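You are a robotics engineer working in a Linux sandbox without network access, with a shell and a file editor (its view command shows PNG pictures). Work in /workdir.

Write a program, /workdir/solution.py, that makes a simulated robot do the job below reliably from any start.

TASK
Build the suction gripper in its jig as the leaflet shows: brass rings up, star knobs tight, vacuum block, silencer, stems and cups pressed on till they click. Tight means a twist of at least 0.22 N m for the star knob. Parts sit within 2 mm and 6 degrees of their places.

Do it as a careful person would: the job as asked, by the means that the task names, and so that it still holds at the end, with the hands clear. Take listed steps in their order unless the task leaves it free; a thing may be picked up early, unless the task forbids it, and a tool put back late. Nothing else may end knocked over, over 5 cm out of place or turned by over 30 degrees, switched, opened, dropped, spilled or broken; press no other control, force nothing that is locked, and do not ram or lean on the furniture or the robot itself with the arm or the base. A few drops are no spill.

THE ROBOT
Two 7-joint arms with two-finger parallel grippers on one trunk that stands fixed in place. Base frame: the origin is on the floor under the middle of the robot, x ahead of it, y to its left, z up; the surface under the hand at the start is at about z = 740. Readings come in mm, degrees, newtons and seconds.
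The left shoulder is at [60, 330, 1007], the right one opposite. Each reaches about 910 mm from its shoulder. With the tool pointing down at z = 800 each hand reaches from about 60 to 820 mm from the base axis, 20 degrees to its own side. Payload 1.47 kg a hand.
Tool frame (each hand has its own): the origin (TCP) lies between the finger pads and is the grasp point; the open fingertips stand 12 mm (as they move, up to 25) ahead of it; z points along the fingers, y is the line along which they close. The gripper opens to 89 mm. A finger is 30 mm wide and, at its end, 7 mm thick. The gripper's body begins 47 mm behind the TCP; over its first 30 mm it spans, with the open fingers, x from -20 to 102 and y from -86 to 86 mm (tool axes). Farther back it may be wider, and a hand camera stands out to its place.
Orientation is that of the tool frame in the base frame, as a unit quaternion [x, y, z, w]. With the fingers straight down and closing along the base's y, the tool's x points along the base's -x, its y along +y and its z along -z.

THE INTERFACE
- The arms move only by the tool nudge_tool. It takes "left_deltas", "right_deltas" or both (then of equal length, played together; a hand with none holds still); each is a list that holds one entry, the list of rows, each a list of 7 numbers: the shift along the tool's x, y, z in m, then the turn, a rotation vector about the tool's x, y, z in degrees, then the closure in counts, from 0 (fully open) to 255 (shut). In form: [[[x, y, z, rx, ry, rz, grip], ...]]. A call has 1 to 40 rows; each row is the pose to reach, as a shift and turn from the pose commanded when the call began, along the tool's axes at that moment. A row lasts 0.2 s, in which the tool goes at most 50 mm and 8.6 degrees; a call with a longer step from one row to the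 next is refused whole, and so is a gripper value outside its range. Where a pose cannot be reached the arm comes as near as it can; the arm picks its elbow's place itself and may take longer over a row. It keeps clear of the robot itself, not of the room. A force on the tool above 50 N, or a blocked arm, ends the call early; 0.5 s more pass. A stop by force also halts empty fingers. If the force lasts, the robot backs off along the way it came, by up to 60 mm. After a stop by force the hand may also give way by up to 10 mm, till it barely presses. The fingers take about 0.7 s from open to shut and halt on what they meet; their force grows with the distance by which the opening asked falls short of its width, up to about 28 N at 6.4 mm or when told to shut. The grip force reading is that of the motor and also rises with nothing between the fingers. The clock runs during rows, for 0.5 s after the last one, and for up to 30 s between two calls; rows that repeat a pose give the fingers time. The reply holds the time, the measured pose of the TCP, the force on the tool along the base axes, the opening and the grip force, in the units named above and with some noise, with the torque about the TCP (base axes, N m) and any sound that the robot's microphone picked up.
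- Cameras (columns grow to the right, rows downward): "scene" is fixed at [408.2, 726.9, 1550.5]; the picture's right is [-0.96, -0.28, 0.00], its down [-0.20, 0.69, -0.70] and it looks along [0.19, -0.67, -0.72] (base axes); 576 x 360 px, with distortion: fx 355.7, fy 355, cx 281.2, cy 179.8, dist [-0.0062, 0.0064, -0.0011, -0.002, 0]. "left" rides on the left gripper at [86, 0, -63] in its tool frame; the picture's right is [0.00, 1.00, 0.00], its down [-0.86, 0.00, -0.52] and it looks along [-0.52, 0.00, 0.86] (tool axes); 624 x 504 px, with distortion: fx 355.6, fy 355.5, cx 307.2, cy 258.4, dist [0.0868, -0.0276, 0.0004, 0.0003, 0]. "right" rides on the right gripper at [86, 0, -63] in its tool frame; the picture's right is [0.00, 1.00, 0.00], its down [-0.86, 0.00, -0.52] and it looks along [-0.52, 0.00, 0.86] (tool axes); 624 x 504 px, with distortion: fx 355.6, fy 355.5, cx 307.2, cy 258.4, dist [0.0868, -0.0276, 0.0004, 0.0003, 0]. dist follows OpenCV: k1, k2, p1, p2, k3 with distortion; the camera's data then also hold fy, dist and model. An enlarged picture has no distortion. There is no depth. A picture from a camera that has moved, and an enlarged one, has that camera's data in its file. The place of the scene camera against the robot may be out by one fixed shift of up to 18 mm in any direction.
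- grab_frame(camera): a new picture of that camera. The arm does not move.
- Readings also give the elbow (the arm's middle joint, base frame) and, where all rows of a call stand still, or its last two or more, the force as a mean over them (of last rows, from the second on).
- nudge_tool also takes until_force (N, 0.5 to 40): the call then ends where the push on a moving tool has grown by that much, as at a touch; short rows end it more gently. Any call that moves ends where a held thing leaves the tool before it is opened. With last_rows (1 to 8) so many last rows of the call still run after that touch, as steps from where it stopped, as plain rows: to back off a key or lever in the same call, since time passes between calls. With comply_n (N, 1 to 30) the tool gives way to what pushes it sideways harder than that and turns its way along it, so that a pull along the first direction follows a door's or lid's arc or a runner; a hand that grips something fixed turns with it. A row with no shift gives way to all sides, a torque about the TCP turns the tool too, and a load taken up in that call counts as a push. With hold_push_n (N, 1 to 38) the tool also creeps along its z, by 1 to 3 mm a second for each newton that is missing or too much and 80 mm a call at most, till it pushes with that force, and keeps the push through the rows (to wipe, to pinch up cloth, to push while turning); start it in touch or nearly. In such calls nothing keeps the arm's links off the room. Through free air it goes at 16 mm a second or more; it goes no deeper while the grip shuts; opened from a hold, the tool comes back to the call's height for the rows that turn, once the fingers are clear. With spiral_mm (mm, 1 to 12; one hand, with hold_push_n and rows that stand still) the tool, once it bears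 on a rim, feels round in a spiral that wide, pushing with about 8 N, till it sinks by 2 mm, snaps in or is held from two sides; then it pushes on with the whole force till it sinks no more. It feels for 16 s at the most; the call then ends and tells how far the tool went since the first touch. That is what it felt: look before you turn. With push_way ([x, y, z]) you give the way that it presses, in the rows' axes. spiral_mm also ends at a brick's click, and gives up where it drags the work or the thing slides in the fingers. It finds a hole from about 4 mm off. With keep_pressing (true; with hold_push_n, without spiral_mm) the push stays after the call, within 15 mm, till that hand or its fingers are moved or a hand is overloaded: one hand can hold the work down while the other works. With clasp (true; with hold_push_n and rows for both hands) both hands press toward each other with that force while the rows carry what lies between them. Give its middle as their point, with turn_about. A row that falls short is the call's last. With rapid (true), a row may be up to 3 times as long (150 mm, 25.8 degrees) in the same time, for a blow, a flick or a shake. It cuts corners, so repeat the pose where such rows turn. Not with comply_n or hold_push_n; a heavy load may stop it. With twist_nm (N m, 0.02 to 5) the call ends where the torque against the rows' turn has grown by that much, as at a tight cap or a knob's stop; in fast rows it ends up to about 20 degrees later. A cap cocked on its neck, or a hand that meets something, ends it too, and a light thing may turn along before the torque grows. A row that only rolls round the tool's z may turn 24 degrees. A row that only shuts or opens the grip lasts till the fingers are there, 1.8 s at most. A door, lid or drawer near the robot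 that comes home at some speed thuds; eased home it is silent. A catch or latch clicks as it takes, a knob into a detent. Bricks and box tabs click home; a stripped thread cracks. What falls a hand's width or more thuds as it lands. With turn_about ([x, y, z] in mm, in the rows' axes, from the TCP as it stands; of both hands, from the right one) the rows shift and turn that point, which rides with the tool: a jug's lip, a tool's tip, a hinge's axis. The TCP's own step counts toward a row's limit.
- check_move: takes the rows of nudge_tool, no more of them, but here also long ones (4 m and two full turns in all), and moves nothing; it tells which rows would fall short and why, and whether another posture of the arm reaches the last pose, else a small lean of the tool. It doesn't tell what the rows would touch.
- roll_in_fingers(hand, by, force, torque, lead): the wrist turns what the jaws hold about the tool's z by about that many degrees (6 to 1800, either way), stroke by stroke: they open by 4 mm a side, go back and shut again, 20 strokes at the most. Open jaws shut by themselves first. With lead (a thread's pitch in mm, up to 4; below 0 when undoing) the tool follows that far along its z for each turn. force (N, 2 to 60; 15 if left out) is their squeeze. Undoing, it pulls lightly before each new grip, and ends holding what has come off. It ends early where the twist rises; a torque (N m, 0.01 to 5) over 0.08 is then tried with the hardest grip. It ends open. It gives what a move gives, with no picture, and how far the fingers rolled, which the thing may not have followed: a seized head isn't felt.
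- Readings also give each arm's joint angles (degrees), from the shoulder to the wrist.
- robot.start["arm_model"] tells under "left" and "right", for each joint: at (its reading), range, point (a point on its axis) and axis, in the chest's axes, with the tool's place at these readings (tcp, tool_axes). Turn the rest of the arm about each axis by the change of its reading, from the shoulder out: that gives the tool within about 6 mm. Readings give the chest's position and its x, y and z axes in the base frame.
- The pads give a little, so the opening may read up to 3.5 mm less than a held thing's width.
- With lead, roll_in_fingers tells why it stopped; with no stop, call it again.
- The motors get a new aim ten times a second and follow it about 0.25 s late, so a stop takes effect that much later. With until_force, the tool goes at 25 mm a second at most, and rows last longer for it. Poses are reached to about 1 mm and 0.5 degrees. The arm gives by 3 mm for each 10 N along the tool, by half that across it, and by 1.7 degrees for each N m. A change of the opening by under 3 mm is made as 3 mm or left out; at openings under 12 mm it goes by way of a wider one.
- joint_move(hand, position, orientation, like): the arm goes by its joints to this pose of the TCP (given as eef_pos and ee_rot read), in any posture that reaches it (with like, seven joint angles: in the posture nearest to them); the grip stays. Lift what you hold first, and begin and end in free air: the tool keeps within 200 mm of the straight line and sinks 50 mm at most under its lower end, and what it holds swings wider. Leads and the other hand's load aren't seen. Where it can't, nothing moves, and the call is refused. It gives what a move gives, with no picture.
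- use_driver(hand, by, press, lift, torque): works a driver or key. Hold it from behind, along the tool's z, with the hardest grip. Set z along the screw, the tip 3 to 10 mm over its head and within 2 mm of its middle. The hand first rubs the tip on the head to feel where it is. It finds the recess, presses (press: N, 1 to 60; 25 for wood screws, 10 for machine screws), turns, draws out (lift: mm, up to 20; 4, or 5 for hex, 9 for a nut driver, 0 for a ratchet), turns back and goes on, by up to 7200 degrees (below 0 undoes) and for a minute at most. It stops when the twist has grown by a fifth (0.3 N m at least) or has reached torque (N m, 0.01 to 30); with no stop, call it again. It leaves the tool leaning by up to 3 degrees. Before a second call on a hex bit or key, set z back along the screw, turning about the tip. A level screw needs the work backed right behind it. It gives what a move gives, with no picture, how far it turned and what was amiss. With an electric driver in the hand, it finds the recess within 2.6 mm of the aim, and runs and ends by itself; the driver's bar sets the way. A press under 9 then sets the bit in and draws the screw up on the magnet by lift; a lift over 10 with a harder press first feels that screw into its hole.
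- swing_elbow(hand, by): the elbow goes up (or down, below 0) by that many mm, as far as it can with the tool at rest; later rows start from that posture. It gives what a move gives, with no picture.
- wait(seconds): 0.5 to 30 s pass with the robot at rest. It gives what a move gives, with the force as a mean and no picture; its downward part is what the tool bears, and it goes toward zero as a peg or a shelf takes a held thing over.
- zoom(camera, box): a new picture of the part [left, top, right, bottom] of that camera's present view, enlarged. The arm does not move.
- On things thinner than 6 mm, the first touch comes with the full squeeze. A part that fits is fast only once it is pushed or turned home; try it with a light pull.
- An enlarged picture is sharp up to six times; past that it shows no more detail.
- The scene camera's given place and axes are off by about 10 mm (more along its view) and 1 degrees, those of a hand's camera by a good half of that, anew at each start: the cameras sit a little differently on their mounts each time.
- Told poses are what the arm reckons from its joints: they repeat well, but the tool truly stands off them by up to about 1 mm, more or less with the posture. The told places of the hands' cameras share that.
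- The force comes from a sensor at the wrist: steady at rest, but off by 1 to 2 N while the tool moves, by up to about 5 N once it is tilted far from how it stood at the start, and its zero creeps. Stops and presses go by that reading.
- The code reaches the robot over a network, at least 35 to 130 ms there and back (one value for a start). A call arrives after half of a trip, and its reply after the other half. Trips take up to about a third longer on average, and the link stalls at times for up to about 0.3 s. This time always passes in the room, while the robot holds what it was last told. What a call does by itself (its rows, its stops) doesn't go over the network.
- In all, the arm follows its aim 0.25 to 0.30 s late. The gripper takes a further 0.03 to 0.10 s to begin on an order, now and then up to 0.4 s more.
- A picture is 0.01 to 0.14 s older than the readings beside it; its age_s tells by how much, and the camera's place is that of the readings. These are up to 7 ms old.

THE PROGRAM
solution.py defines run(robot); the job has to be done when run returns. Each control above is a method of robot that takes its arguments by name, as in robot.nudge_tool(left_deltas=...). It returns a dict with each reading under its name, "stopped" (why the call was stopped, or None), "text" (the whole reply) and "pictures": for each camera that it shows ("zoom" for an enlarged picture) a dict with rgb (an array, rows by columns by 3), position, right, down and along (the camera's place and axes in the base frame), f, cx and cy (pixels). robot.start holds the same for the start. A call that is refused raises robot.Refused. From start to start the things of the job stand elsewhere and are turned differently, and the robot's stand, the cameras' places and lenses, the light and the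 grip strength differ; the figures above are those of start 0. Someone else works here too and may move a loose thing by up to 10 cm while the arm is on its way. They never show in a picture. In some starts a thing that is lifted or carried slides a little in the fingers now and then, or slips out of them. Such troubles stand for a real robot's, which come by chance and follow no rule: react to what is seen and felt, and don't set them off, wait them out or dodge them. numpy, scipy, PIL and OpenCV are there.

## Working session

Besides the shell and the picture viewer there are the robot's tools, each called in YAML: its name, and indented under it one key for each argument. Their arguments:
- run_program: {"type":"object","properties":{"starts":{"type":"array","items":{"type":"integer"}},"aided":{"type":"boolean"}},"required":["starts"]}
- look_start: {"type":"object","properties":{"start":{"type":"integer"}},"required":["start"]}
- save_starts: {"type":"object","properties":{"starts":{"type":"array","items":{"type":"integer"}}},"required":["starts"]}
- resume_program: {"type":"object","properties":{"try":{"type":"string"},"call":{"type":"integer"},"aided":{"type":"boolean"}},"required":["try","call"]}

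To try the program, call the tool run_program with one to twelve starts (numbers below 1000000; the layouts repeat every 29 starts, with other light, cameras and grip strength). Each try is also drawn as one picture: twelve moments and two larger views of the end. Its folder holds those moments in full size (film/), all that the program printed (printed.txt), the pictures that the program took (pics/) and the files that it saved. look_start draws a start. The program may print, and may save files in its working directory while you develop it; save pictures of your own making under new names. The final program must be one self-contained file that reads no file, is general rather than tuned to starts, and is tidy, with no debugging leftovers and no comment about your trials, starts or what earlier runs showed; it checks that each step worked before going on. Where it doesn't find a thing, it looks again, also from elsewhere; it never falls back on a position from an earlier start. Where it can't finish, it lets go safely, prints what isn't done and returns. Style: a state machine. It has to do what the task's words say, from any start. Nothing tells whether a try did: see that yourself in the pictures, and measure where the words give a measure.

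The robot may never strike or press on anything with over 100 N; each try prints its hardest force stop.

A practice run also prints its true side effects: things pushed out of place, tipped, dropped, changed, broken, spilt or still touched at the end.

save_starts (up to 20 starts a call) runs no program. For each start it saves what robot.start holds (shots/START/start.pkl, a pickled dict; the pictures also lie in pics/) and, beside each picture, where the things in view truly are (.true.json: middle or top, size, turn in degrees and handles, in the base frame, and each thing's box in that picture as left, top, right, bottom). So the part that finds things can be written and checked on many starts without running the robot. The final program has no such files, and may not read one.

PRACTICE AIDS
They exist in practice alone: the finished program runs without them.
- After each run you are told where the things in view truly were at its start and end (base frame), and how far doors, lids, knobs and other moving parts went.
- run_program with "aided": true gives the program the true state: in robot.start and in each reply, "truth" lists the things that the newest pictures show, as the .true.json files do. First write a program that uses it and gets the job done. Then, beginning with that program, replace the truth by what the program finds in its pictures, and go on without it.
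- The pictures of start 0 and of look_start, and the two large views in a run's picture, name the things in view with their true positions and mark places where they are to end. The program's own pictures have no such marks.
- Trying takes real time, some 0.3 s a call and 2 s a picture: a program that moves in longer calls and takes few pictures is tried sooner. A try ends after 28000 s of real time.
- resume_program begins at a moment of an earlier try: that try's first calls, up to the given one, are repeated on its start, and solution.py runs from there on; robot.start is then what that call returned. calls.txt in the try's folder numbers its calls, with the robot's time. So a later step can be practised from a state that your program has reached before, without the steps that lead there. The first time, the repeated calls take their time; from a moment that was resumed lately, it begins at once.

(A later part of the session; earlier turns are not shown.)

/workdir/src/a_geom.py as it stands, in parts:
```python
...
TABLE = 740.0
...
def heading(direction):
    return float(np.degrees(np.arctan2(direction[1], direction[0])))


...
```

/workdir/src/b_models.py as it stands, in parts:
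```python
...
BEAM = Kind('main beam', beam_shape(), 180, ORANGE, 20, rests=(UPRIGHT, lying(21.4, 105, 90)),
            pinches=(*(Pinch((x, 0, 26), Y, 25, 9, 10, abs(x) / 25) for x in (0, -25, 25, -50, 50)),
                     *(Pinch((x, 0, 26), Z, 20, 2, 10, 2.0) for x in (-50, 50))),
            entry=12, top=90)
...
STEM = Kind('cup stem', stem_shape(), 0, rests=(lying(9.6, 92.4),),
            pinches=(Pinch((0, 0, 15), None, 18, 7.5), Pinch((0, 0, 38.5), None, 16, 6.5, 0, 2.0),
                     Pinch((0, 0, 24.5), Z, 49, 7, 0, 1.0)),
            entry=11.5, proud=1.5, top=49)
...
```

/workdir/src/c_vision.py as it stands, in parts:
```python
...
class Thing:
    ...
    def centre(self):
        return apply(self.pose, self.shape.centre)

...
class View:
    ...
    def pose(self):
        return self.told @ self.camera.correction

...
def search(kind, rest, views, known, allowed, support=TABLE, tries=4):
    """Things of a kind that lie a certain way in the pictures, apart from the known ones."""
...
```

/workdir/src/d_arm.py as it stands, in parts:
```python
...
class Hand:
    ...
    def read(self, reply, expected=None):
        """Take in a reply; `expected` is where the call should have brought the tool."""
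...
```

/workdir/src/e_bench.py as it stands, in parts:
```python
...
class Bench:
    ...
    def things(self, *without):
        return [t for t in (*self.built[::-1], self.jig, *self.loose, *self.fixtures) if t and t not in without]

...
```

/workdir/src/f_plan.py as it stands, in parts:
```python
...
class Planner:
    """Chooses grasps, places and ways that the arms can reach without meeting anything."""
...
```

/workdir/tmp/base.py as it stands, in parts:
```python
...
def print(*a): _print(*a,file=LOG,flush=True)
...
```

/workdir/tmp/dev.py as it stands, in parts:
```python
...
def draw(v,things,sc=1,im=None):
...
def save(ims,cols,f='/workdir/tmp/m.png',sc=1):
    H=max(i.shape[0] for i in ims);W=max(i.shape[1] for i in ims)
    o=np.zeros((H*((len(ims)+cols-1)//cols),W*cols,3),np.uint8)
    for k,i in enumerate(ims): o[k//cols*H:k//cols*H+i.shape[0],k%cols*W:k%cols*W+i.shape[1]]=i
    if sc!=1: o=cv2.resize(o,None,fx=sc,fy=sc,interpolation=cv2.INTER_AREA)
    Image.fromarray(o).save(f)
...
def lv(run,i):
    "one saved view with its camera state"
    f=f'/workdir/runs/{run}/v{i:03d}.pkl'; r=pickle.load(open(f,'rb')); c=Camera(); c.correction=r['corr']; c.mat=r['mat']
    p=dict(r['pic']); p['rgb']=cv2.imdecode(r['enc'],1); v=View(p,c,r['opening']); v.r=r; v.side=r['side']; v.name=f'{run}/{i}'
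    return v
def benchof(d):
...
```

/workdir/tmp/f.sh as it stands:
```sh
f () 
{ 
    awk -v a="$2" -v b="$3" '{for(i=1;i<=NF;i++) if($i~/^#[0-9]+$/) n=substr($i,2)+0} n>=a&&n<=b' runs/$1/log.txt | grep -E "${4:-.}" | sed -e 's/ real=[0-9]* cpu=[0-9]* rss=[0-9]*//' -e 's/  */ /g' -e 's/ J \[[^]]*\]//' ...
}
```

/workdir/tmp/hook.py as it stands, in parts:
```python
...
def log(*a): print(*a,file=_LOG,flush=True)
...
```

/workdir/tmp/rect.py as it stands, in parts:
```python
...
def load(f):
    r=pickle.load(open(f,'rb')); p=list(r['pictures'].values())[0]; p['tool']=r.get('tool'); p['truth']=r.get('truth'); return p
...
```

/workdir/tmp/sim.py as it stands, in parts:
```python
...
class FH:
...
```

```bash
cd /workdir; for f in tmp/hook.py tmp/ed.py tmp/dev.py tmp/sim.py tmp/res.py tmp/x1.py tmp/mc2_takes.py dg.sh f.sh sh.sh mk.sh; do echo "#### $f"; cat $f; done; ls runs | tail -20; df -h /workdir | tail -1
```

```text
#### tmp/hook.py


# ---- development hooks (not part of the final program)
import pickle as _pk, time as _tm, sys as _sys, resource as _rs, traceback as _tb
np.set_printoptions(suppress=True,precision=1,linewidth=220)
_LOG=open('log.txt','w'); _N=[0]; _T0=_tm.time(); _NOW=[0]; _TRUTH=[[]]; _B=[None]; _PEAK=[0]; _CALLS=[0]
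def log(*a): print(*a,file=_LOG,flush=True)
def _dump(B): return dict(mat=B.mat,things=[(t.kind.name,t.pose,t.quality) for t in B.things() if t not in B.built],seats=[(None if s.part is None else s.part.pose,s.fastened,s.done) for s in B.seats])
_vo=Hand.view_of
def _view_of(self,p):
    v=_vo(self,p); v.number=_N[0]
    ok,enc=cv2.imencode('.png',p['rgb'],[cv2.IMWRITE_PNG_COMPRESSION,2])
    _pk.dump(dict(pic={k:x for k,x in p.items() if k!='rgb'},enc=enc,side=self.side,opening=self.opening,pose=self.pose,bias=self.bias.copy(),corr=self.camera.correction,mat=self.camera.mat,joints=self.joints,
        held=None if not self.held else (self.held.kind.name,self.held.offset),bench=None if _B[0] is None else _dump(_B[0].bench),truth=_TRUTH[0]),open(f'v{_N[0]:03d}.pkl','wb'))
    log('      view',_N[0],self.side,'zoom' if 'dist' not in p else ''); _N[0]+=1
    return v
Hand.view_of=_view_of
_rd=Hand.read
def _read(self,r,expected=None):
    _rd(self,r,expected); _NOW[0]=r['time_s']; _PEAK[0]=max(_PEAK[0],self.force[2])
    fr=_sys._getframe(1); names=[]
    while fr and len(names)<5:
        names.append(fr.f_code.co_name); fr=fr.f_back
    extra=[l for l in r['text'].split('\n') if not l.startswith(('time_s','left','right','chest','truth','stops so far'))]
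    extra=' '.join(extra).replace("; the commanded pose now lies on the row's line, as far along as the tool got",'').replace('the force on the tool changed by as much as was asked','TOUCH')
    e='' if expected is None else f'err {(self.pose-expected)[:3,3]}'
    log('   ',r['time_s'],f'#{_CALLS[0]}',self.side[0],[n for n in names if n not in('follow','glide','step','jump')][0],self.pose[:3,3],e,'F',self.force,'op',self.opening,'J',self.joints.round().astype(int),extra)
Hand.read=_read
def _near(kind,p):
    T=[t for t in _TRUTH[0] if t['name']==kind.name]
    if not T: return ''
    t=min(T,key=lambda t:np.linalg.norm(np.array(t['centre'])-p))
    return f"truth d {np.array(t['centre'])-p} tilt {t['tilt']}"
def _desc(c):
    t,l=c.take,c.leave
    return f"{c.part.kind.name} {c.hand.side[0]} at {c.part.centre.round()} q {c.part.quality:.2f} tilt {angle_between(t.pose[:3,2],-UP):.0f} w {t.span:.0f}/{t.opening:.0f} sw {t.swivel} cost {t.cost:.1f} least {t.least} -> {'seat' if c.seat else 'SPOT'} {l.target[:3,3].round()} tilt {angle_between(l.pose[:3,2],-UP):.0f} op {l.opening:.0f} sw {l.swivel} cost {l.cost:.1f}"
def _wrap_state(name):
    f=getattr(Builder,name)
    def g(self):
        _B[0]=self; c0=_tm.process_time()
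        log(f'STATE {name} t={_NOW[0]} call {_CALLS[0]} real={_tm.time()-_T0:.0f} cpu={c0:.0f} rss={_rs.getrusage(0).ru_maxrss//1024}',_desc(self.carry) if name=='pick' else repr(self.trouble) if name=='recover' else '')
        _pk.dump(dict(bench=_dump(self.bench),cams={h.side:(h.camera.correction,h.camera.mat,h.bias,h.parked) for h in self.hands}),open(f's{_CALLS[0]:04d}_{name}.pkl','wb')) if name in('choose','search') else None
        try: r=f(self)
        except (Setback,self.robot.Refused) as e: log('SETBACK',repr(e)); raise
        except Exception: log('CRASH',_tb.format_exc()); raise
        if name in('survey','search'): log('  FOUND',{k.name:self.bench.missing(k) for k in PARTS if self.bench.missing(k)},' '.join(f'{t.kind.name[-4:]}:{t.quality:.2f}' for t in self.bench.things()))
        if _CALLS[0]>CAP: log('CAPPED'); return State.FINISH
        if STOP and STOP(self,name,r): _pk.dump(_dump(self.bench),open('bench.pkl','wb')); return State.FINISH
        return r
    setattr(Builder,name,g)
for _s in State: _wrap_state(_s.name.lower())
_rh=Builder.regard_held
def _regard(self,hand,views):
    o=hand.held.offset; k=hand.held.kind
    try: _rh(self,hand,views)
    finally:
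        n=hand.held.offset; t=Thing(k,views[0].tool@n)
        log('  HELD',k.name,'shift',apply(n,k.shape.centre)-apply(o,k.shape.centre),'turn',vector(n@inv(o))[3:],'q %.2f'%judge(t,views[1])[0],_near(k,t.centre))
Builder.regard_held=_regard
_rg=Builder.register
def _register(self,views,hiders=()):
    d=_rg(self,views,hiders); J=self.bench.jig.pose
    log('  DRIFT',vector(inv(J)@d@J).round(2).tolist(),'q %.2f'%judge(self.bench.jig,views[0],self.bench.things(self.bench.jig)+list(hiders))[0],'beam',vector(inv(J@self.bench.seats[0].pose)@self.bench.seats[0].part.pose) if self.bench.seats[0].part else '')
    return d
Builder.register=_register
_mf=misfit
def misfit(pose,place,kind):
    r=_mf(pose,place,kind); log('  MISFIT',kind.name,np.array(r)); return r
_se=seated
def seated(*a):
    r=_se(*a); log('  SEATED q %.2f'%r.quality,_near(r.kind,r.centre)); return r
_cf=Bench.confirm
def _confirm(self,views,point,reach):
    b=[(t,t.centre) for t in self.loose]; _cf(self,views,point,reach)
    log('  CONFIRM',' | '.join(f"{t.kind.name} {'GONE' if t not in self.loose else ''} q {t.quality:.2f} moved {np.linalg.norm(t.centre-c):.1f} {_near(t.kind,t.centre)}" for t,c in b if t not in self.loose or np.linalg.norm(t.centre-c)>0))
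Bench.confirm=_confirm
class _Robot:
    def __init__(s,r): s._r=r
    def __getattr__(s,n):
        a=getattr(s._r,n)
        if n in('start','Refused'): return a
        def f(**k):
            _CALLS[0]+=1
            try: r=a(**k)
            except s._r.Refused as e: log('    REFUSED',n,str(e)[:300]); raise
            t=r.get('truth')
            if t: _TRUTH[0]=t if isinstance(t,list) else t['things']
            return r
        return f
_si=Builder.sinks_in
def _sinks(hand,goal,depth):
    k=hand.held.kind.name; r=_si(hand,goal,depth); log('  SINK',k,r,'h %.1f'%(hand.pose-goal)[2,3] if r else '',(hand.pose-goal)[:2,3]); return r
Builder.sinks_in=staticmethod(_sinks)
_bd=Hand.bear_down
def _bear(self,u,force,*a):
    n=_CALLS[0]; _PEAK[0]=0; _bd(self,u,force,*a); log('  BEAR limit',force,'peak %.0f'%(_PEAK[0]-u[2]),'calls',_CALLS[0]-n,'clicked',self.clicked)
Hand.bear_down=_bear
CAP=1300
STOP=None
def run(robot):
    Builder(_Robot(robot)).run()
#### tmp/ed.py
def sub(f,a,b,n=1):
    f='/workdir/src/'+f; s=open(f).read(); assert s.count(a)>=1,(f,a); open(f,'w').write(s.replace(a,b) if n==0 else s.replace(a,b,n))
def between(f,a,b,new):
    f='/workdir/src/'+f; s=open(f).read(); i=s.index(a); j=s.index(b,i) if b else len(s); open(f,'w').write(s[:i]+new+s[j:])
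A,M,V,D,B,P,G='a_geom.py b_models.py c_vision.py d_arm.py e_bench.py f_plan.py g_task.py'.split()
#### tmp/dev.py
import sys,glob,pickle,json,time,os
from PIL import Image
for _f in sorted(glob.glob('/workdir/src/[a-z]_*.py')):
    exec(compile(open(_f).read(),_f,'exec'))
np.set_printoptions(suppress=True,precision=2,linewidth=200)
def loadview(f,cams):
    r=pickle.load(open(f,'rb')); p=list(r['pictures'].values())[0]
    r.setdefault('side','right'); v=View(p,cams[r['side']],r['tool'][2]); v.r=r; v.name=os.path.basename(f)[:-4]; v.side=r['side']
    if 'dist' in p: v.camera.learn_colour(v.rgb)
    return v
def startviews(s,cams):
    d=pickle.load(open(f'/workdir/shots/{s}/start.pkl','rb')); out=[]
    for c in ('left','right'):
        v=View(d['pictures'][c],cams[c],d[c+'_opening']); v.camera.learn_colour(v.rgb); v.side=c; v.name='start'+c; out.append(v)
    return out
def draw(v,things,sc=1,im=None):
    im=cv2.resize(v.rgb if im is None else im,None,fx=sc,fy=sc,interpolation=cv2.INTER_LINEAR)
    for t in things:
        P,Tn,_=visible_edges(v,t,[o for o in things if o is not t])
        if len(P)<3: continue
        M=inv(v.pose)@t.pose
        tol=max(1.0, 0.5*v.focal[0]/np.linalg.norm(apply(M,t.shape.centre)))
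        _,_,off,w=match_edges(v,M,P,Tn,tol)
        for (a,b),o,k in zip((v.pixels(apply(M,P))+.5)*sc-.5,off,w):
            im[int(round(b)),int(round(a))]=(0,255,0) if abs(o)<tol and k>0 else (255,0,255)
    return im
PAL={MAT:(0,110,0),DARK:(40,40,90),GREY:(170,170,170),CREAM:(255,255,180),YELLOW:(255,255,0),ORANGE:(255,130,0),RED:(255,0,0),BLUE:(0,80,255)}
def classes(v,dist=400):
    L=v.level(dist,1.2); im=np.zeros((*L.colours.shape,3),np.uint8)
    for b,c in PAL.items(): im[(L.colours&b)>0]=c
    im[~L.valid]=(90,0,90); return im
def save(ims,cols,f='/workdir/tmp/m.png',sc=1):
    H=max(i.shape[0] for i in ims);W=max(i.shape[1] for i in ims)
    o=np.zeros((H*((len(ims)+cols-1)//cols),W*cols,3),np.uint8)
    for k,i in enumerate(ims): o[k//cols*H:k//cols*H+i.shape[0],k%cols*W:k%cols*W+i.shape[1]]=i
    if sc!=1: o=cv2.resize(o,None,fx=sc,fy=sc,interpolation=cv2.INTER_AREA)
    Image.fromarray(o).save(f)
def truth(s):
    T={}
    for c in ('scene','left','right'):
        for t in json.load(open(f'/workdir/shots/{s}/pics/000_{c}.true.json'))['things']: T[(t['name'],tuple(t['centre']))]=t
    return list(T.values())
def loadv(f,cams):
    r=pickle.load(open(f,'rb')); p=dict(r['pic']); p['rgb']=cv2.imdecode(r['enc'],1)
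    v=View(p,cams[r['side']],r['opening']); v.r=r; v.name=os.path.basename(f)[:-4]; v.side=r['side']
    if 'dist' in p: v.camera.learn_colour(v.rgb)
    return v
def loadrun(d,idx=None):
    cams={'left':Camera(),'right':Camera()}
    fs=sorted(glob.glob(d+'/v*.pkl'))
    if idx is not None: fs=[fs[i] for i in idx]
    return cams,[loadv(f,cams) for f in fs]
def survey(s):
    cams,V=loadrun(f'/workdir/runs/015_start{s}')
    c=pickle.load(open(f'/workdir/tmp/cal{s}.pkl','rb'))
    for k in c: cams[k].correction=c[k][0]
    return cams,V,Thing(JIG,c['right'][1])
def survey2(s,run='016'):
    cams,V=loadrun(f'/workdir/runs/{run}_start{s}',range(28)); f=f'/workdir/tmp/cal{run}_{s}.pkl'
    if not os.path.exists(f):
        anyw=lambda P:(P[:,0]>200)&(P[:,0]<1000)&(abs(P[:,1])<700)
        jig=max((t for v in V[:2] for t in search(JIG,UPRIGHT,[v],[],anyw,tries=2)),key=lambda t:t.quality); out={}
        for side,vs in (('right',V[2:7]),('left',V[15:20])):
            j=calibrate(cams[side],vs,jig); out[side]=(cams[side].correction,j.pose)
        pickle.dump(out,open(f,'wb'))
    c=pickle.load(open(f,'rb'))
    for k in c: cams[k].correction=c[k][0]
    return cams,V,Thing(JIG,c['right'][1])
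KINDS={k.name:k for k in (JIG,RACK,BIN,LEAFLET,*PARTS)}
def lv(run,i):
    "one saved view with its camera state"
    f=f'/workdir/runs/{run}/v{i:03d}.pkl'; r=pickle.load(open(f,'rb')); c=Camera(); c.correction=r['corr']; c.mat=r['mat']
    p=dict(r['pic']); p['rgb']=cv2.imdecode(r['enc'],1); v=View(p,c,r['opening']); v.r=r; v.side=r['side']; v.name=f'{run}/{i}'
    return v
def benchof(d):
    B=Bench(); B.mat=d['mat']
    for n,p,q in d['things']:
        t=Thing(KINDS[n],p.copy(),q)
        if t.kind is JIG: B.jig=t
        elif t.kind in PARTS: B.loose.append(t)
        else: B.fixtures.append(t)
    for s,(p,f,dn) in zip(B.seats,d['seats']):
        s.part=None if p is None else Thing(s.kind,p.copy()); s.fastened,s.done=f,dn
    return B
def heldof(v):
    h=v.r['held']
    return [] if not h else [Thing(KINDS[h[0]],v.tool@h[1])]
def crop(v,things,target,size,out=620,dots=True):
    "magnified crop round a point, with the things' edges"
    c=v.pixels(apply(inv(v.pose),target)); d=np.linalg.norm(v.eye-target); h=size/2*v.focal[0]/d; sc=out/(2*h)
    M=np.array([[sc,0,out/2-sc*c[0]],[0,sc,out/2-sc*c[1]]])
    im=cv2.warpAffine(v.rgb,M,(out,out),flags=cv2.INTER_CUBIC); im=(255*(im/255.)**0.7).astype(np.uint8)
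    for t in things if dots else []:
        P,Tn,_=visible_edges(v,t,[o for o in things if o is not t])
        for a,b in v.pixels(apply(inv(v.pose)@t.pose,P))@M[:,:2].T+M[:,2]:
            cv2.circle(im,(int(round(a)),int(round(b))),1,(0,255,0),-1)
    return im
#### tmp/sim.py
# offline: plan the whole job on a stored bench
exec(open('/workdir/tmp/dev.py').read())
K={k.name:k for k in (BEAM,ARM,KNOB,BLOCK,SILENCER,STEM,CUP,JIG,RACK,BIN,LEAFLET)}
class FH:
    def __init__(s,side):
        s.side=side; s.parked=True; s.held=None; s.opening=88
        s.pose=overhead(380,560*np.sign(SHOULDER[side][1])); s.joints=solve_arm(side,s.pose)[0][0]
def loadbench(f):
    d=pickle.load(open(f,'rb')); B=Bench(); mat=None
    if isinstance(d,dict): mat=d['mat']; d=d['things']
    for n,p,q in d:
        t=Thing(K[n],p,q)
        if t.kind is JIG: B.jig=t
        elif t.kind in PARTS: B.loose.append(t)
        else: B.fixtures.append(t)
    B.mat=B.jig.pose[:2,3]+np.array([[-230,-500],[170,500]]) if mat is None else mat
    return B
def desc(c):
    t,l=c.take,c.leave; o=inv(t.pose)@c.part.pose
    return f"{c.part.kind.name:12s} {c.hand.side[0]} at {c.part.centre[:2].round()} tilt {angle_between(t.pose[:3,2],-UP):.0f} w {t.span:.0f}/{t.opening:.0f} sw {t.swivel} cost {t.cost:.1f} -> {'seat' if c.seat else 'SPOT'} {l.target[:2,3].round()} tilt {angle_between(l.pose[:3,2],-UP):.0f} hd {heading(l.pose[:3,2]+l.pose[:3,0]):.0f} op {l.opening:.0f} sw {l.swivel} cost {l.cost:.1f}"
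def simulate(B,verbose=True,routes=True):
    H=[FH('right'),FH('left')]; P=Planner(B,H); n=0; T0=time.time(); notes=[]
    def go(h,pose,sw):
        if not routes: return ''
        for o in H:
            if o is not h and not o.parked:
                o.pose=overhead(380,560*np.sign(SHOULDER[o.side][1])); q=solve_arm(o.side,o.pose)[0][0]
                try: P.route(o,q)
                except Setback: notes.append('noroute-park')
                o.joints=q; o.parked=True
        q=solve_arm(h.side,pose,sw)[0][0]
        try: r=len(P.route(h,q))
        except Setback: r='X'; notes.append('noroute')
        h.joints=q; h.pose=pose; h.parked=False
        return str(r)
    def at(h,pose,sw): h.pose=pose; h.joints=solve_arm(h.side,pose,sw)[0][0]
    while n<30:
        seat=next((s for s in B.seats if not s.done),None)
        if seat is None: break
        n+=1; t0=time.time()
        if not any(p.kind is seat.kind for p in B.loose): notes.append('missing '+seat.kind.name); seat.done=True; continue
        c=(seat.kind is ARM and P.clearing()) or P.next_carry(seat)
        if not c: notes.append('NOPLAN '+seat.kind.name); seat.done=True; continue
        t1=time.time(); h=c.hand
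        r=go(h,c.take.before,c.take.swivel); B.loose.remove(c.part); at(h,c.take.after,c.take.swivel)
        h.opening=c.take.width; h.held=Held(c.part.kind,inv(c.take.pose)@c.part.pose,1)
        r+=go(h,c.leave.before,c.leave.swivel); h.held=None; h.opening=c.leave.opening
        extra=''
        if c.seat:
            seat.part=Thing(seat.kind,B.place_of(seat)); seat.done=True
            st,h2=P.from_above(apply(seat.part.pose,seat.kind.top*UP),seat.kind.work_opening,seat.part)
            if st is None: notes.append('noabove')
            else: r+=go(h2,st.before,st.swivel); extra=f' above {h2.side[0]} {st.cost:.1f}'
        else: B.loose.append(Thing(c.part.kind,c.leave.target)); notes.append('T:'+c.part.kind.name)
        if c.take.least<0: notes.append('tight:'+c.part.kind.name)
        if c.cost>7: notes.append(f'{c.part.kind.name}:{c.cost:.0f}')
        if verbose: print(f'  {t1-t0:4.1f}+{time.time()-t1:3.1f}s',desc(c),'legs',r,extra,flush=True)
    return n,round(time.time()-T0),notes
if __name__=='__main__':
    for a in sys.argv[1:]:
        print(a,simulate(loadbench(a),len(sys.argv)==2),flush=True)
#### tmp/res.py

# ---- resume helper
_KINDS={k.name:k for k in (JIG,RACK,BIN,LEAFLET,*PARTS)}
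def restore(robot,f):
    d=_pk.load(open(f,'rb')); keep=Hand.view_of; Hand.view_of=lambda s,p:None
    robot.start['pictures']={'left':0,'right':0}; b=Builder(_Robot(robot)); Hand.view_of=keep; B=b.bench; B.mat=d['bench']['mat']
    for n,p,q in d['bench']['things']:
        t=Thing(_KINDS[n],p.copy(),q)
        if t.kind is JIG: B.jig=t
        elif t.kind in PARTS: B.loose.append(t)
        else: B.fixtures.append(t)
    for s,(p,fa,dn) in zip(B.seats,d['bench']['seats']):
        s.part=None if p is None else Thing(s.kind,p.copy()); s.fastened,s.done=fa,dn
    for h in b.hands:
        h.camera.correction,h.camera.mat,h.bias,h.parked=d['cams'][h.side]; h.read(robot.start); h.aim_fingers(h.opening)
    return b
def go_on(b,state,until):
    for _ in range(MOST_STATES):
        if state is State.FINISH or (state is State.CHOOSE and until(b)): break
        try: state=getattr(b,state.name.lower())()
        except (Setback,b.robot.Refused) as t: b.trouble=t; state=State.RECOVER
def put(b,part,rest):
    "sabotage: lay the part in the given rest"
    P=b.planner; things=P.obstacles(part); up=part.kind.rests[rest][2,2]
    targets=[t for t in P.free_spots(part,things,part.centre) if abs(t[1][2,2]-up)<.05]
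    for h in P.by_distance(part.centre):
        for take in P.takes(h,part,things):
            leave=next(P.leaves(h,part.kind,take,targets,things,False),None)
            if leave:
                b.carry=Carry(h,part,take,leave); go_on(b,State.PICK,lambda b:True)
                b.lost_at=b.bench.loose.pop().centre; go_on(b,State.SEARCH,lambda b:True)
                t=b.bench.loose[-1]; log('PUT',t.kind.name,'wanted %.2f got %.2f q %.2f'%(up,t.pose[2,2],t.quality),_near(t.kind,t.centre)); return t
    log('NO PUT')
def topple(b,part,rot,want=lambda take:True):
    "sabotage: let the part go turned by rot, as low as can be"
    P=b.planner; things=P.obstacles(part); kind=part.kind
    pts=grid(np.arange(480,660,30),np.arange(-450,451,30),[TABLE])
    room=np.min([t.shape.distance(apply(inv(t.pose),pts+5*UP)) for t in things],axis=0); pts=pts[np.argsort(-room)[:25]]
    for h in P.by_distance(part.centre):
        for take in filter(want,P.takes(h,part,things)):
            grip=inv(part.pose)@take.pose; G=gripper_shape(round(take.opening))
            for pt,yaw,sp in itertools.product(pts,range(0,360,30),(0,180)):
                T=shift(*pt)@turn(z=yaw)@resting(rot@turn(z=sp),kind.shape,0); T=raised(T,4-min(headroom(kind.shape,T),headroom(G,T@grip)-4)); pose=T@grip
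                if pose[2,2]>0.36: continue
                st=Stop(0,pose,raised(pose,50),raised(pose,50),take.width,take.span,T,take.opening)
                leave=next(P.workable(h,[st],things,lambda s:crowding(G,s.pose,things,6)+crowding(kind.shape,s.target,things,6)),None)
                if leave:
                    b.carry=Carry(h,part,take,leave); log('TOPPLE',pt,yaw,headroom(kind.shape,T))
                    if b.pick() is not State.SET_DOWN: return
                    b.travel(h,leave.before,leave.swivel); h.glide(pose,40,until_force=5); h.held=None; h.move_fingers(take.opening); h.glide(pose@shift(z=-35),40); h.step(z=60)
                    c=apply(T,kind.shape.centre)*[1,1,0]+750*UP
                    stop,h=P.viewpoint(c,330); b.travel(h,stop.pose,stop.swivel); h.study(c,300)
                    t=min((t for t in _TRUTH[0] if t['name']==kind.name),key=lambda t:np.linalg.norm(np.array(t['centre'])-c)); log('PUT',_N[0]-1,t)
                    b.bench.fixtures.append(Thing(kind,shift(*t['centre'][:2],TABLE)@turn(z=t['yaw']))); return
    log('NO PUT')
#### tmp/x1.py
def run(robot):
    b=restore(robot,'/workdir/runs/036_start32/s0185_search.pkl'); b.lost_at=np.array([612.,-546,752])
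    go_on(b,State.SEARCH,lambda b:all(s.done for s in b.bench.seats[:7]))
#### tmp/mc2_takes.py
__name__='x'
exec(open('/workdir/tmp/sim.py').read())
C=pickle.load(open('/workdir/tmp/mc2/cases.pkl','rb'))
def case(i):
    run,name,r,d=C[i]; B=benchof(d); H=[FH('right'),FH('left')]
    return B,H,Planner(B,H),next(s for s in B.seats if not s.done)
if __name__=='x' and len(sys.argv)>1:
  n=0
  for i in eval(sys.argv[1]):
    B,H,P,seat=case(i); part=B.loose[-1]; things=[t for t in P.obstacles(part) if t not in B.loose]
    r=[any(next(P.takes(h,part,things,least),None) for h in P.by_distance(part.centre)) for least in (1.0,)]
    if not r[0]:
        near=min(things,key=lambda t:next(gaps(part.shape,raised(part.pose,3),[t],60),60)); n+=1
        print(i,C[i][1].split()[-1],C[i][2],near.kind.name,apply(inv(B.jig.pose),part.centre).round(),end=' | ',flush=True)
  print('\nno take:',n)
#### dg.sh
#!/bin/bash
# dg.sh runprefix : one-screen digest of each start
for d in /workdir/runs/$1*; do python3 - $d <<'P'
import sys,re
L=open(sys.argv[1]+'/log.txt').read().split('\n'); ev=[]; sink=[]; bear=[]; last=''; k=''; n=0
for l in L:
    if l.startswith('STATE'): last=l; c=re.search(r'call (\d+)',l).group(1)
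    if l.startswith('STATE pick'):
        k=re.search(r'(\w+) [lr] at',l).group(1)
        if 'SPOT' in l: ev.append(f'T:{k}@{c}')
        if 'least -1.5' in l: ev.append(f'tight:{k}@{c}')
    if l.startswith('SETBACK'): ev.append(f'[{k}@{c} {l[8:].split(chr(39))[1][:40] if chr(39) in l else l[:60]}]'.replace('a part slipped out of the fingers','DROP').replace('the fingers did not close on the part as','EMPTY'))
    if l.startswith(('CRASH','CAPPED')): ev.append(l[:200])
    if 'GONE' in l: ev.append(f'gone@{c}')
    if l.startswith('STATE search'):
        n+=1
        if n>1: ev.append(f'S@{c}')
    if l.startswith('  FOUND {') and not l.startswith('  FOUND {}'): ev.append(re.search(r'\{.*\}',l).group(0).replace("'",''))
    if l.startswith('  SINK'): sink.append(re.search(r'h (\S+)',l).group(1)+' ' if 'True' in l else 'X')
    if l.startswith('  BEAR'): bear.append(('s' if 'limit 8' in l else '')+l.split()[4]+('' if 'True' in l else '!'))
    if 'thud' in l or 'crack' in l: ev.append('heard:'+('thud' if 'thud' in l else 'crack'))
    if 'force on the tool' in l and '50' in l.split('force on the tool')[1][:30]: ev.append(f'FORCE@{c}')
print(sys.argv[1].split('/')[-1],last[6:64]); print('   ev',' '.join(ev)[:900]); print('   h',''.join(sink),'| N',' '.join(bear))
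P
done
#### f.sh
#!/bin/bash
# f.sh run from to [pattern]: log lines between two calls
awk -v a="$2" -v b="$3" '{for(i=1;i<=NF;i++) if($i~/^#[0-9]+$/) n=substr($i,2)+0} /^STATE/{n=$5+0} n>=a&&n<=b' /workdir/runs/$1/log.txt | grep -E "${4:-.}" | sed -e 's/ real=[0-9]* cpu=[0-9]* rss=[0-9]*//' -e 's/  */ /g' -e 's/ J \[[^]]*\]//' -e 's/; the commanded pose is now the measured one//' -e 's/ stopped in row [0-9]* ([a-z]* hand)//' | cut -c1-${W:-190}
#### sh.sh
#!/bin/bash
grep -E "${2:-^STATE (pick|recover|search)|SETBACK|CONFIRM|HELD|SINK|BEAR|MISFIT|PUT|CRASH}" /workdir/runs/$1/log.txt | sed -e 's/ real=.*rss=[0-9]*//' -e 's/  */ /g' -e 's/suction //g' -e 's/ sw [-0-9]*//g' -e 's/ least 1.0//' | cut -c1-${W:-150}
#### mk.sh
#!/bin/bash
# mk.sh [extra files]: development build
cd /workdir && cat src/[a-z]_*.py tmp/hook.py "$@" > solution.py && python3 -m py_compile solution.py
031_start26
032_start26
033_start26
034_start26
035_start26
036_start29
036_start30
036_start31
036_start32
036_start33
036_start34
036_start35
037_start32
038_start36
038_start37
038_start38
038_start39
038_start40
038_start42
038_start43
/dev/vda        252G  7.5G   74G  10% /
```

```bash
cd /workdir; ./dg.sh 038; ./f.sh 038_start38 40 60 | head -60; cat > tmp/t1.py <<'E'
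exec(open('/workdir/tmp/dev.py').read())
ims=[lv('038_start38',i).rgb for i in (31,32,33,34)]
save(ims,2)
E
python3 tmp/t1.py
```

```text
038_start36 finish t=1215.0 call 637 real=1684 cpu=133 rss=378 
   ev T:stem@62
   h -0.0 -1.1 -1.4 0.3 0.9 XXX-0.3 XX2.4 -0.8 0.0 -0.4 -1.2 -0.6 -0.3 -0.3 -0.3  | N 17 s10! 14 15 16 29 27 23 18 s4! 22 23
038_start37 finish t=1313.2 call 678 real=1824 cpu=168 rss=390 
   ev {cup stem: 1} T:silencer@96
   h X-0.2 -0.5 0.0 0.5 -0.0 0.3 X0.7 -0.4 -2.0 -1.2 -0.1 0.2 -0.1 0.1 0.5  | N 28 25 23 13 24 25 30 30 29 27
038_start38 finish t=1125.2 call 553 real=1524 cpu=579 rss=373 
   ev [beam@50 DROP] S@53 {main beam: 1} S@118 {main beam: 1} S@192 {main beam: 1} S@255 S@271 {main beam: 1} S@335 T:arm@353 T:arm@368 T:arm@381 T:arm@393 T:arm@405 T:arm@417 T:arm@429 T:arm@441 T:arm@453 [arm@453 DROP] S@463 T:arm@467 S@480 {main beam: 1}
   h  | N 
038_start39 finish t=1218.6 call 629 real=1650 cpu=129 rss=387 
   ev [arm@82 the fingers met something on their way t] S@90 T:stem@405
   h -0.1 -1.1 -0.7 0.0 0.3 X0.3 -0.3 -1.3 -0.7 -0.7 X-0.3 0.4 0.0 -0.2 -0.2  | N 28 22 16 23 17 11 17 26 18 34
038_start40 finish t=1192.7 call 618 real=1649 cpu=135 rss=387 
   ev T:stem@62 [stem@62 EMPTY] S@72 T:stem@76
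   h -0.8 -1.4 -0.6 -0.4 -0.0 0.2 1.0 -1.1 -1.0 -0.3 -0.6 -0.0 -0.2 -0.3 0.3  | N 22 27 12 12 25 14 20 28 29 23
038_start42 finish t=1217.1 call 648 real=1653 cpu=138 rss=386 
   ev T:stem@391 [stem@406 DROP] S@416 [stem@420 DROP] S@430
   h XXX1.4 0.1 -1.6 0.2 0.6 -0.1 -1.3 -0.9 1.0 -0.5 -0.8 0.0 1.2 -0.3 XX0.7  | N 23 14 17 22 20 14 23 17 22 19
038_start43 finish t=917.1 call 430 real=1324 cpu=134 rss=382 
   ev [arm@84 DROP] S@94 [stem@278 DROP] S@283 S@411 S@415 S@418 S@421 S@424 S@427
   h 0.2 -0.1 -1.1 0.1 0.2 0.2 -0.4 -1.2 -0.7 -1.6  | N 23 17 14 12 20
STATE search t=49.8 call 42 
 FOUND {} jig:0.92 beam:0.74 knob:0.88 knob:0.82 lock:0.98 cup:0.80 cup:0.75 cup:0.73 cup:0.68 arm:0.91 arm:0.83 stem:0.77 stem:0.76 stem:0.76 stem:0.72 ncer:0.80 rack:4.90 bin:1.35 flet:2.7
STATE choose t=49.8 call 42 
STATE pick t=49.8 call 42 main beam l at [366. 201. 769.] q 0.74 tilt 0 w 25/37 sw 0 cost 0.0 least 1.0 -> seat [519. -0. 754.] tilt 0 op 37 sw 0 cost 0.1
 83.9 #43 l drive [366.2 201. 851.6] err [ 0.3 -0.2 -0.1] F [ 0.1 -0.1 0.3] op 88.8 
 85.3 #44 l move_fingers [366. 201.1 851.4] err [ 0. -0.1 -0.2] F [-0.1 -0.1 0.2] op 37.2 
 view 28 left 
 view 29 left zoom
 CONFIRM main beam q 0.92 moved 0.7 
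 86.8 #47 l grasp [366.3 201.1 836.4] err [-0.2 0.3 -0.2] F [ 0. -0.1 0.2] op 37.2 
 89.8 #48 l grasp [366.8 201. 781.8] err [0.3 0.2 0.2] F [0.2 0. 0.2] op 37.2 
 91.1 #49 l move_fingers [366.9 201.1 782.5] err [0.3 0.3 0.8] F [-0.4 0.6 2.6] op 24.8 
 92.7 #50 l pick [366.3 200.9 836.7] err [-0.4 0. -0.2] F [ 0.1 0.1 -2.8] op 24.8 
STATE insert t=92.7 call 50 
 94.7 #51 l drive [514. 10.4 864.1] err [-5.4 10.8 1.5] F [ 0.2 -0.2 0. ] op 0.0 stopped (left hand): the held thing left the tool
SETBACK Dropped('a part slipped out of the fingers')
STATE recover t=94.7 call 51 Dropped('a part slipped out of the fingers')
 95.9 #52 l move_fingers [513.6 10.6 864.1] err [-0.4 0.2 0. ] F [ 0.1 -0.3 0.1] op 12.0 
 97.5 #53 l recover [514. 11.2 904. ] err [ 0.1 0.7 -0.1] F [ 0. -0.1 0.1] op 12.0 
STATE search t=97.5 call 53 
 103.4 #54 l drive [ 542.6 39.1 1001.5] err [-0.3 -0.2 -0.1] F [-1.5 -0.5 0.1] op 12.0 
 view 30 left 
 view 31 left zoom
 CONFIRM suction cup q 0.76 moved 0.9 
 view 32 left zoom
 110.4 #58 l drive [622.6 154.9 933.2] err [-0. -0.6 0.3] F [-2.1 0.4 0.4] op 12.0 
 view 33 left 
 view 34 left zoom
 CONFIRM suction cup q 0.90 moved 1.7 | suction cup q 0.92 moved 2.8 | suction cup q 0.94 moved 2.1 | cross arm q 0.77 moved 0.9 | cup stem q 0.85 moved 1.2 
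 view 35 left zoom
```

View /workdir/tmp/m.png

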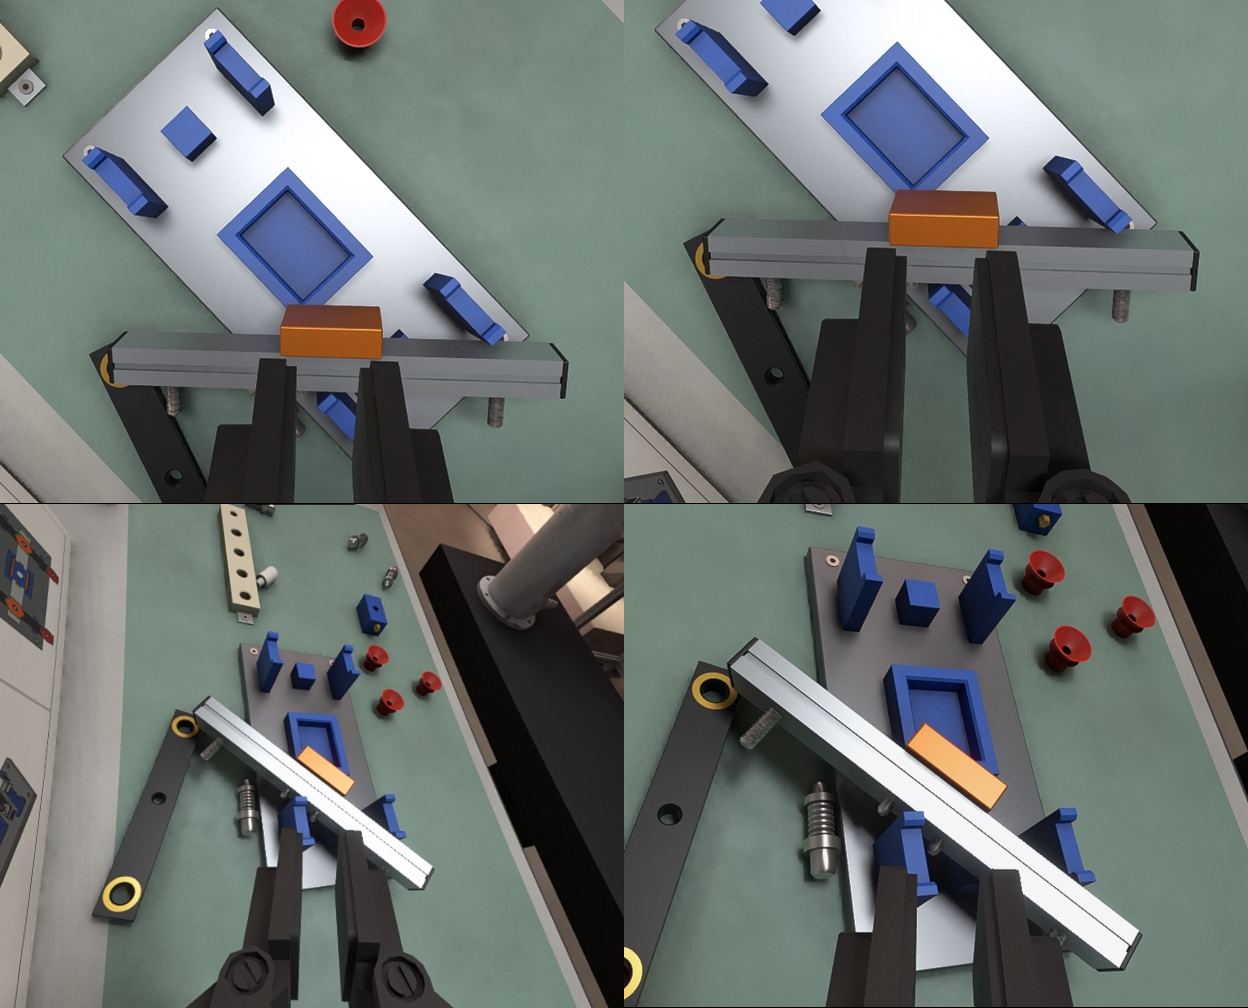

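```bash
cd /workdir; ./f.sh 038_start43 405 420 'STATE|view|FOUND|CONF' | head -30; cat > tmp/t1.py <<'E'
__name__='y'
exec(open('/workdir/tmp/sim.py').read())
d=pickle.load(open('/workdir/runs/038_start43/s0411_choose.pkl','rb'))
B=benchof(d['bench']); H=[FH('right'),FH('left')]; P=Planner(B,H)
for t in B.things(): 
    if t not in B.built: print(t.kind.name,t.centre,heading(t.pose[:3,0]),heading(t.pose[:3,2]))
print(B.mat)
import re
L=open('/workdir/runs/038_start43/log.txt').read().split('STATE search t=')[-6]
n=[int(x) for x in re.findall(r'view (\d+)',L)][:3]; print(n)
part=[t for t in B.loose if t.kind is STEM][0]
ims=[draw(lv('038_start43',i),[part,*B.fixtures]) for i in n[:2]]
save(ims,2)
E
python3 tmp/t1.py
```

```text
STATE inspect t=911.6 call 408 
 view 110 right 
 view 111 right zoom
STATE choose t=912.7 call 411 
STATE search t=912.7 call 411 
 view 112 right 
 view 113 right zoom
 CONFIRM 
 view 114 right zoom
 FOUND {} stem:0.92 stem:0.89 stem:0.92 ncer:0.86 lock:0.97 knob:0.91 knob:0.97 arm:0.93 arm:0.82 beam:0.92 jig:0.65 cup:0.82 cup:0.66 cup:0.59 cup:0.74 stem:0.88 rack:4.56 bin:1.22 flet:2.4
STATE choose t=917.1 call 415 
STATE search t=917.1 call 415 
 view 115 right 
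 view 116 right zoom
 CONFIRM 
 view 117 right zoom
 FOUND {} stem:0.92 stem:0.89 stem:0.92 ncer:0.86 lock:0.97 knob:0.91 knob:0.97 arm:0.93 arm:0.82 beam:0.92 jig:0.65 cup:0.82 cup:0.66 cup:0.59 cup:0.74 stem:0.87 rack:4.56 bin:1.22 flet:2.4
STATE choose t=917.1 call 418 
STATE search t=917.1 call 418 
 view 118 right 
 view 119 right zoom
 CONFIRM 
 view 120 right zoom
 FOUND {} stem:0.92 stem:0.89 stem:0.92 ncer:0.86 lock:0.97 knob:0.91 knob:0.97 arm:0.93 arm:0.82 beam:0.92 jig:0.65 cup:0.82 cup:0.66 cup:0.59 cup:0.74 stem:0.87 rack:4.56 bin:1.22 flet:2.4
jig [521.19  -0.69 768.  ] -0.08334824522077361 0.0
suction cup [ 436.58 -347.49  750.99] -0.07917777773118348 -171.2975954747842
suction cup [421.99  57.36 750.96] -1.574670064685634e-05 -112.29578933505412
suction cup [ 701.13 -111.08  750.99] 0.0034279373786518033 114.33261018614094
suction cup [ 627.91 -176.61  751.03] -0.04026940944647963 -12.879578743489475
cup stem [ 695.6  -474.36  748.51] -48.332013257506034 131.66842006905023
rack [ 570.91 -270.95  747.  ] -0.10985681261517638 49.66053885312387
bin [ 840.12 -450.92  802.5 ] 1.1902832001065404 -133.10505870319233
leaflet [ 835.27 -132.77  872.5 ] 1.6339660837814403 140.31978889739324
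[[ 292. -498.]
 [ 698.  498.]]
[112, 113, 114]
```

View /workdir/tmp/m.png

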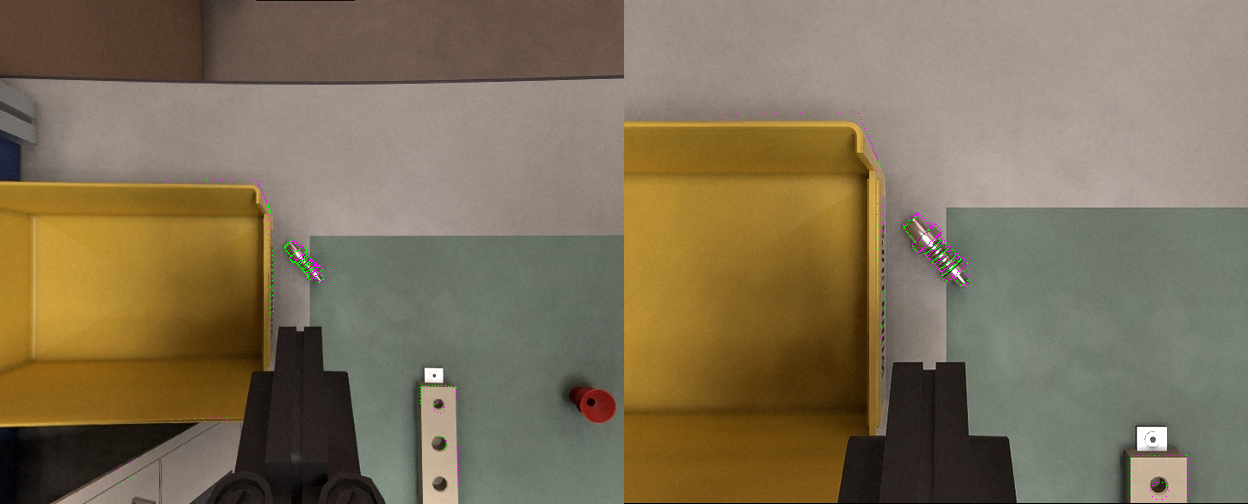

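```bash
cd /workdir; cat > tmp/t1.py <<'E'
exec(open('/workdir/tmp/dev.py').read())
run='038_start38'
for i in (31,34):
    w=lv(run,i-1); v=lv(run,i); B=benchof(v.r['bench'])
    t0=time.time()
    for rest in BEAM.rests:
        for allowed,sup in ((B.holds,TABLE),(B.on_plate,TABLE+10)):
            F=search(BEAM,rest,[w,v],B.things(),allowed,sup,4)
            print(i,round(rest[2,2],1),sup,[(t.centre.round().tolist(),round(heading(t.pose[:,0])),round(t.quality,2)) for t in F])
    print(time.time()-t0)
d=pickle.load(open('/workdir/runs/038_start38/s0353_choose.pkl','rb')); B=benchof(d['bench'])
print([(t.centre,heading(t.pose[:,0]),t.pose[2,2],t.quality) for t in B.loose if t.kind is BEAM])
E
python3 tmp/t1.py; grep -n "FOUND" runs/038_start38/log.txt | cut -c1-100; ls runs/038_start38/ | grep -v '^v' | head -50 | tr '\n' ' '
```

```text
31 1.0 740.0 [([552.0, 57.0, 768.0], 138, 0.2), ([737.0, -83.0, 768.0], 93, 0.31), ([474.0, 53.0, 768.0], 90, 0.25)]
31 1.0 750.0 [([552.0, 56.0, 778.0], 139, 0.18), ([476.0, 47.0, 779.0], 90, 0.22)]
31 -0.3 740.0 [([558.0, 58.0, 754.0], -45, np.float64(0.53)), ([482.0, 57.0, 754.0], -90, 0.14)]
31 -0.3 750.0 [([552.0, 59.0, 764.0], 135, 0.39), ([482.0, 58.0, 764.0], -96, 0.11)]
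2.4680538177490234
34 1.0 740.0 [([541.0, 47.0, 768.0], 138, 0.43), ([743.0, -92.0, 768.0], 91, 0.57), ([745.0, -161.0, 768.0], 92, 0.53)]
34 1.0 750.0 [([543.0, 54.0, 778.0], 138, 0.34)]
34 -0.3 740.0 [([537.0, 39.0, 754.0], -42, 0.39), ([292.0, -145.0, 754.0], 85, 0.15)]
34 -0.3 750.0 [([540.0, 48.0, 764.0], 139, 0.39)]
2.3582310676574707
[(array([537.63,  75.28, 768.5 ]), 135.5236717129929, np.float64(0.9999998210726907), 0.603536069393158)]
48:  FOUND {} jig:0.92 beam:0.74 knob:0.88 knob:0.82 lock:0.98  cup:0.80  cup:0.75  cup:0.73  cup:0.
50:  FOUND {} jig:0.92 beam:0.74 knob:0.88 knob:0.82 lock:0.98  cup:0.80  cup:0.75  cup:0.73  cup:0.
151:  FOUND {'main beam': 1} jig:0.92 knob:0.88 knob:0.82 lock:0.71  cup:0.74  cup:0.71  cup:0.70  c
245:  FOUND {'main beam': 1} jig:0.92 knob:0.88 knob:0.91 lock:0.91  cup:0.93  cup:0.83  cup:0.83  c
328:  FOUND {'main beam': 1} jig:0.92 knob:0.81 knob:0.81 lock:0.76  cup:0.76  cup:0.78  cup:0.77  c
351:  FOUND {} jig:0.92 knob:0.81 knob:0.81 lock:0.76  cup:0.78  cup:0.78  cup:0.77  cup:0.81  arm:0
435:  FOUND {'main beam': 1} jig:0.92 knob:0.93 knob:0.86 lock:0.73  cup:0.73  cup:0.72  cup:0.70  c
460:  FOUND {} jig:0.92 knob:0.93 knob:0.86 lock:0.73  cup:0.74  cup:0.79  cup:0.96  cup:0.68  arm:0
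614:  FOUND {} jig:0.92 knob:0.93 knob:0.86 lock:0.73  cup:0.74  cup:0.79  cup:0.96  cup:0.68  arm:0
724:  FOUND {'main beam': 1} jig:0.92 knob:0.91 knob:0.82 lock:0.92  cup:0.92  cup:0.82  cup:0.82  c
calls.txt film film.png log.txt pics printed.txt s0042_choose.pkl s0042_search.pkl s0053_search.pkl s0118_choose.pkl s0118_search.pkl s0192_choose.pkl s0192_search.pkl s0255_choose.pkl s0255_search.pkl s0271_choose.pkl s0271_search.pkl s0335_choose.pkl s0335_search.pkl s0353_choose.pkl s0368_choose.pkl s0381_choose.pkl s0393_choose.pkl s0405_choose.pkl s0417_choose.pkl s0429_choose.pkl s0441_choose.pkl s0453_choose.pkl s0463_search.pkl s0467_choose.pkl s0480_choose.pkl s0480_search.pkl s0553_choose.pkl solution.py 
```

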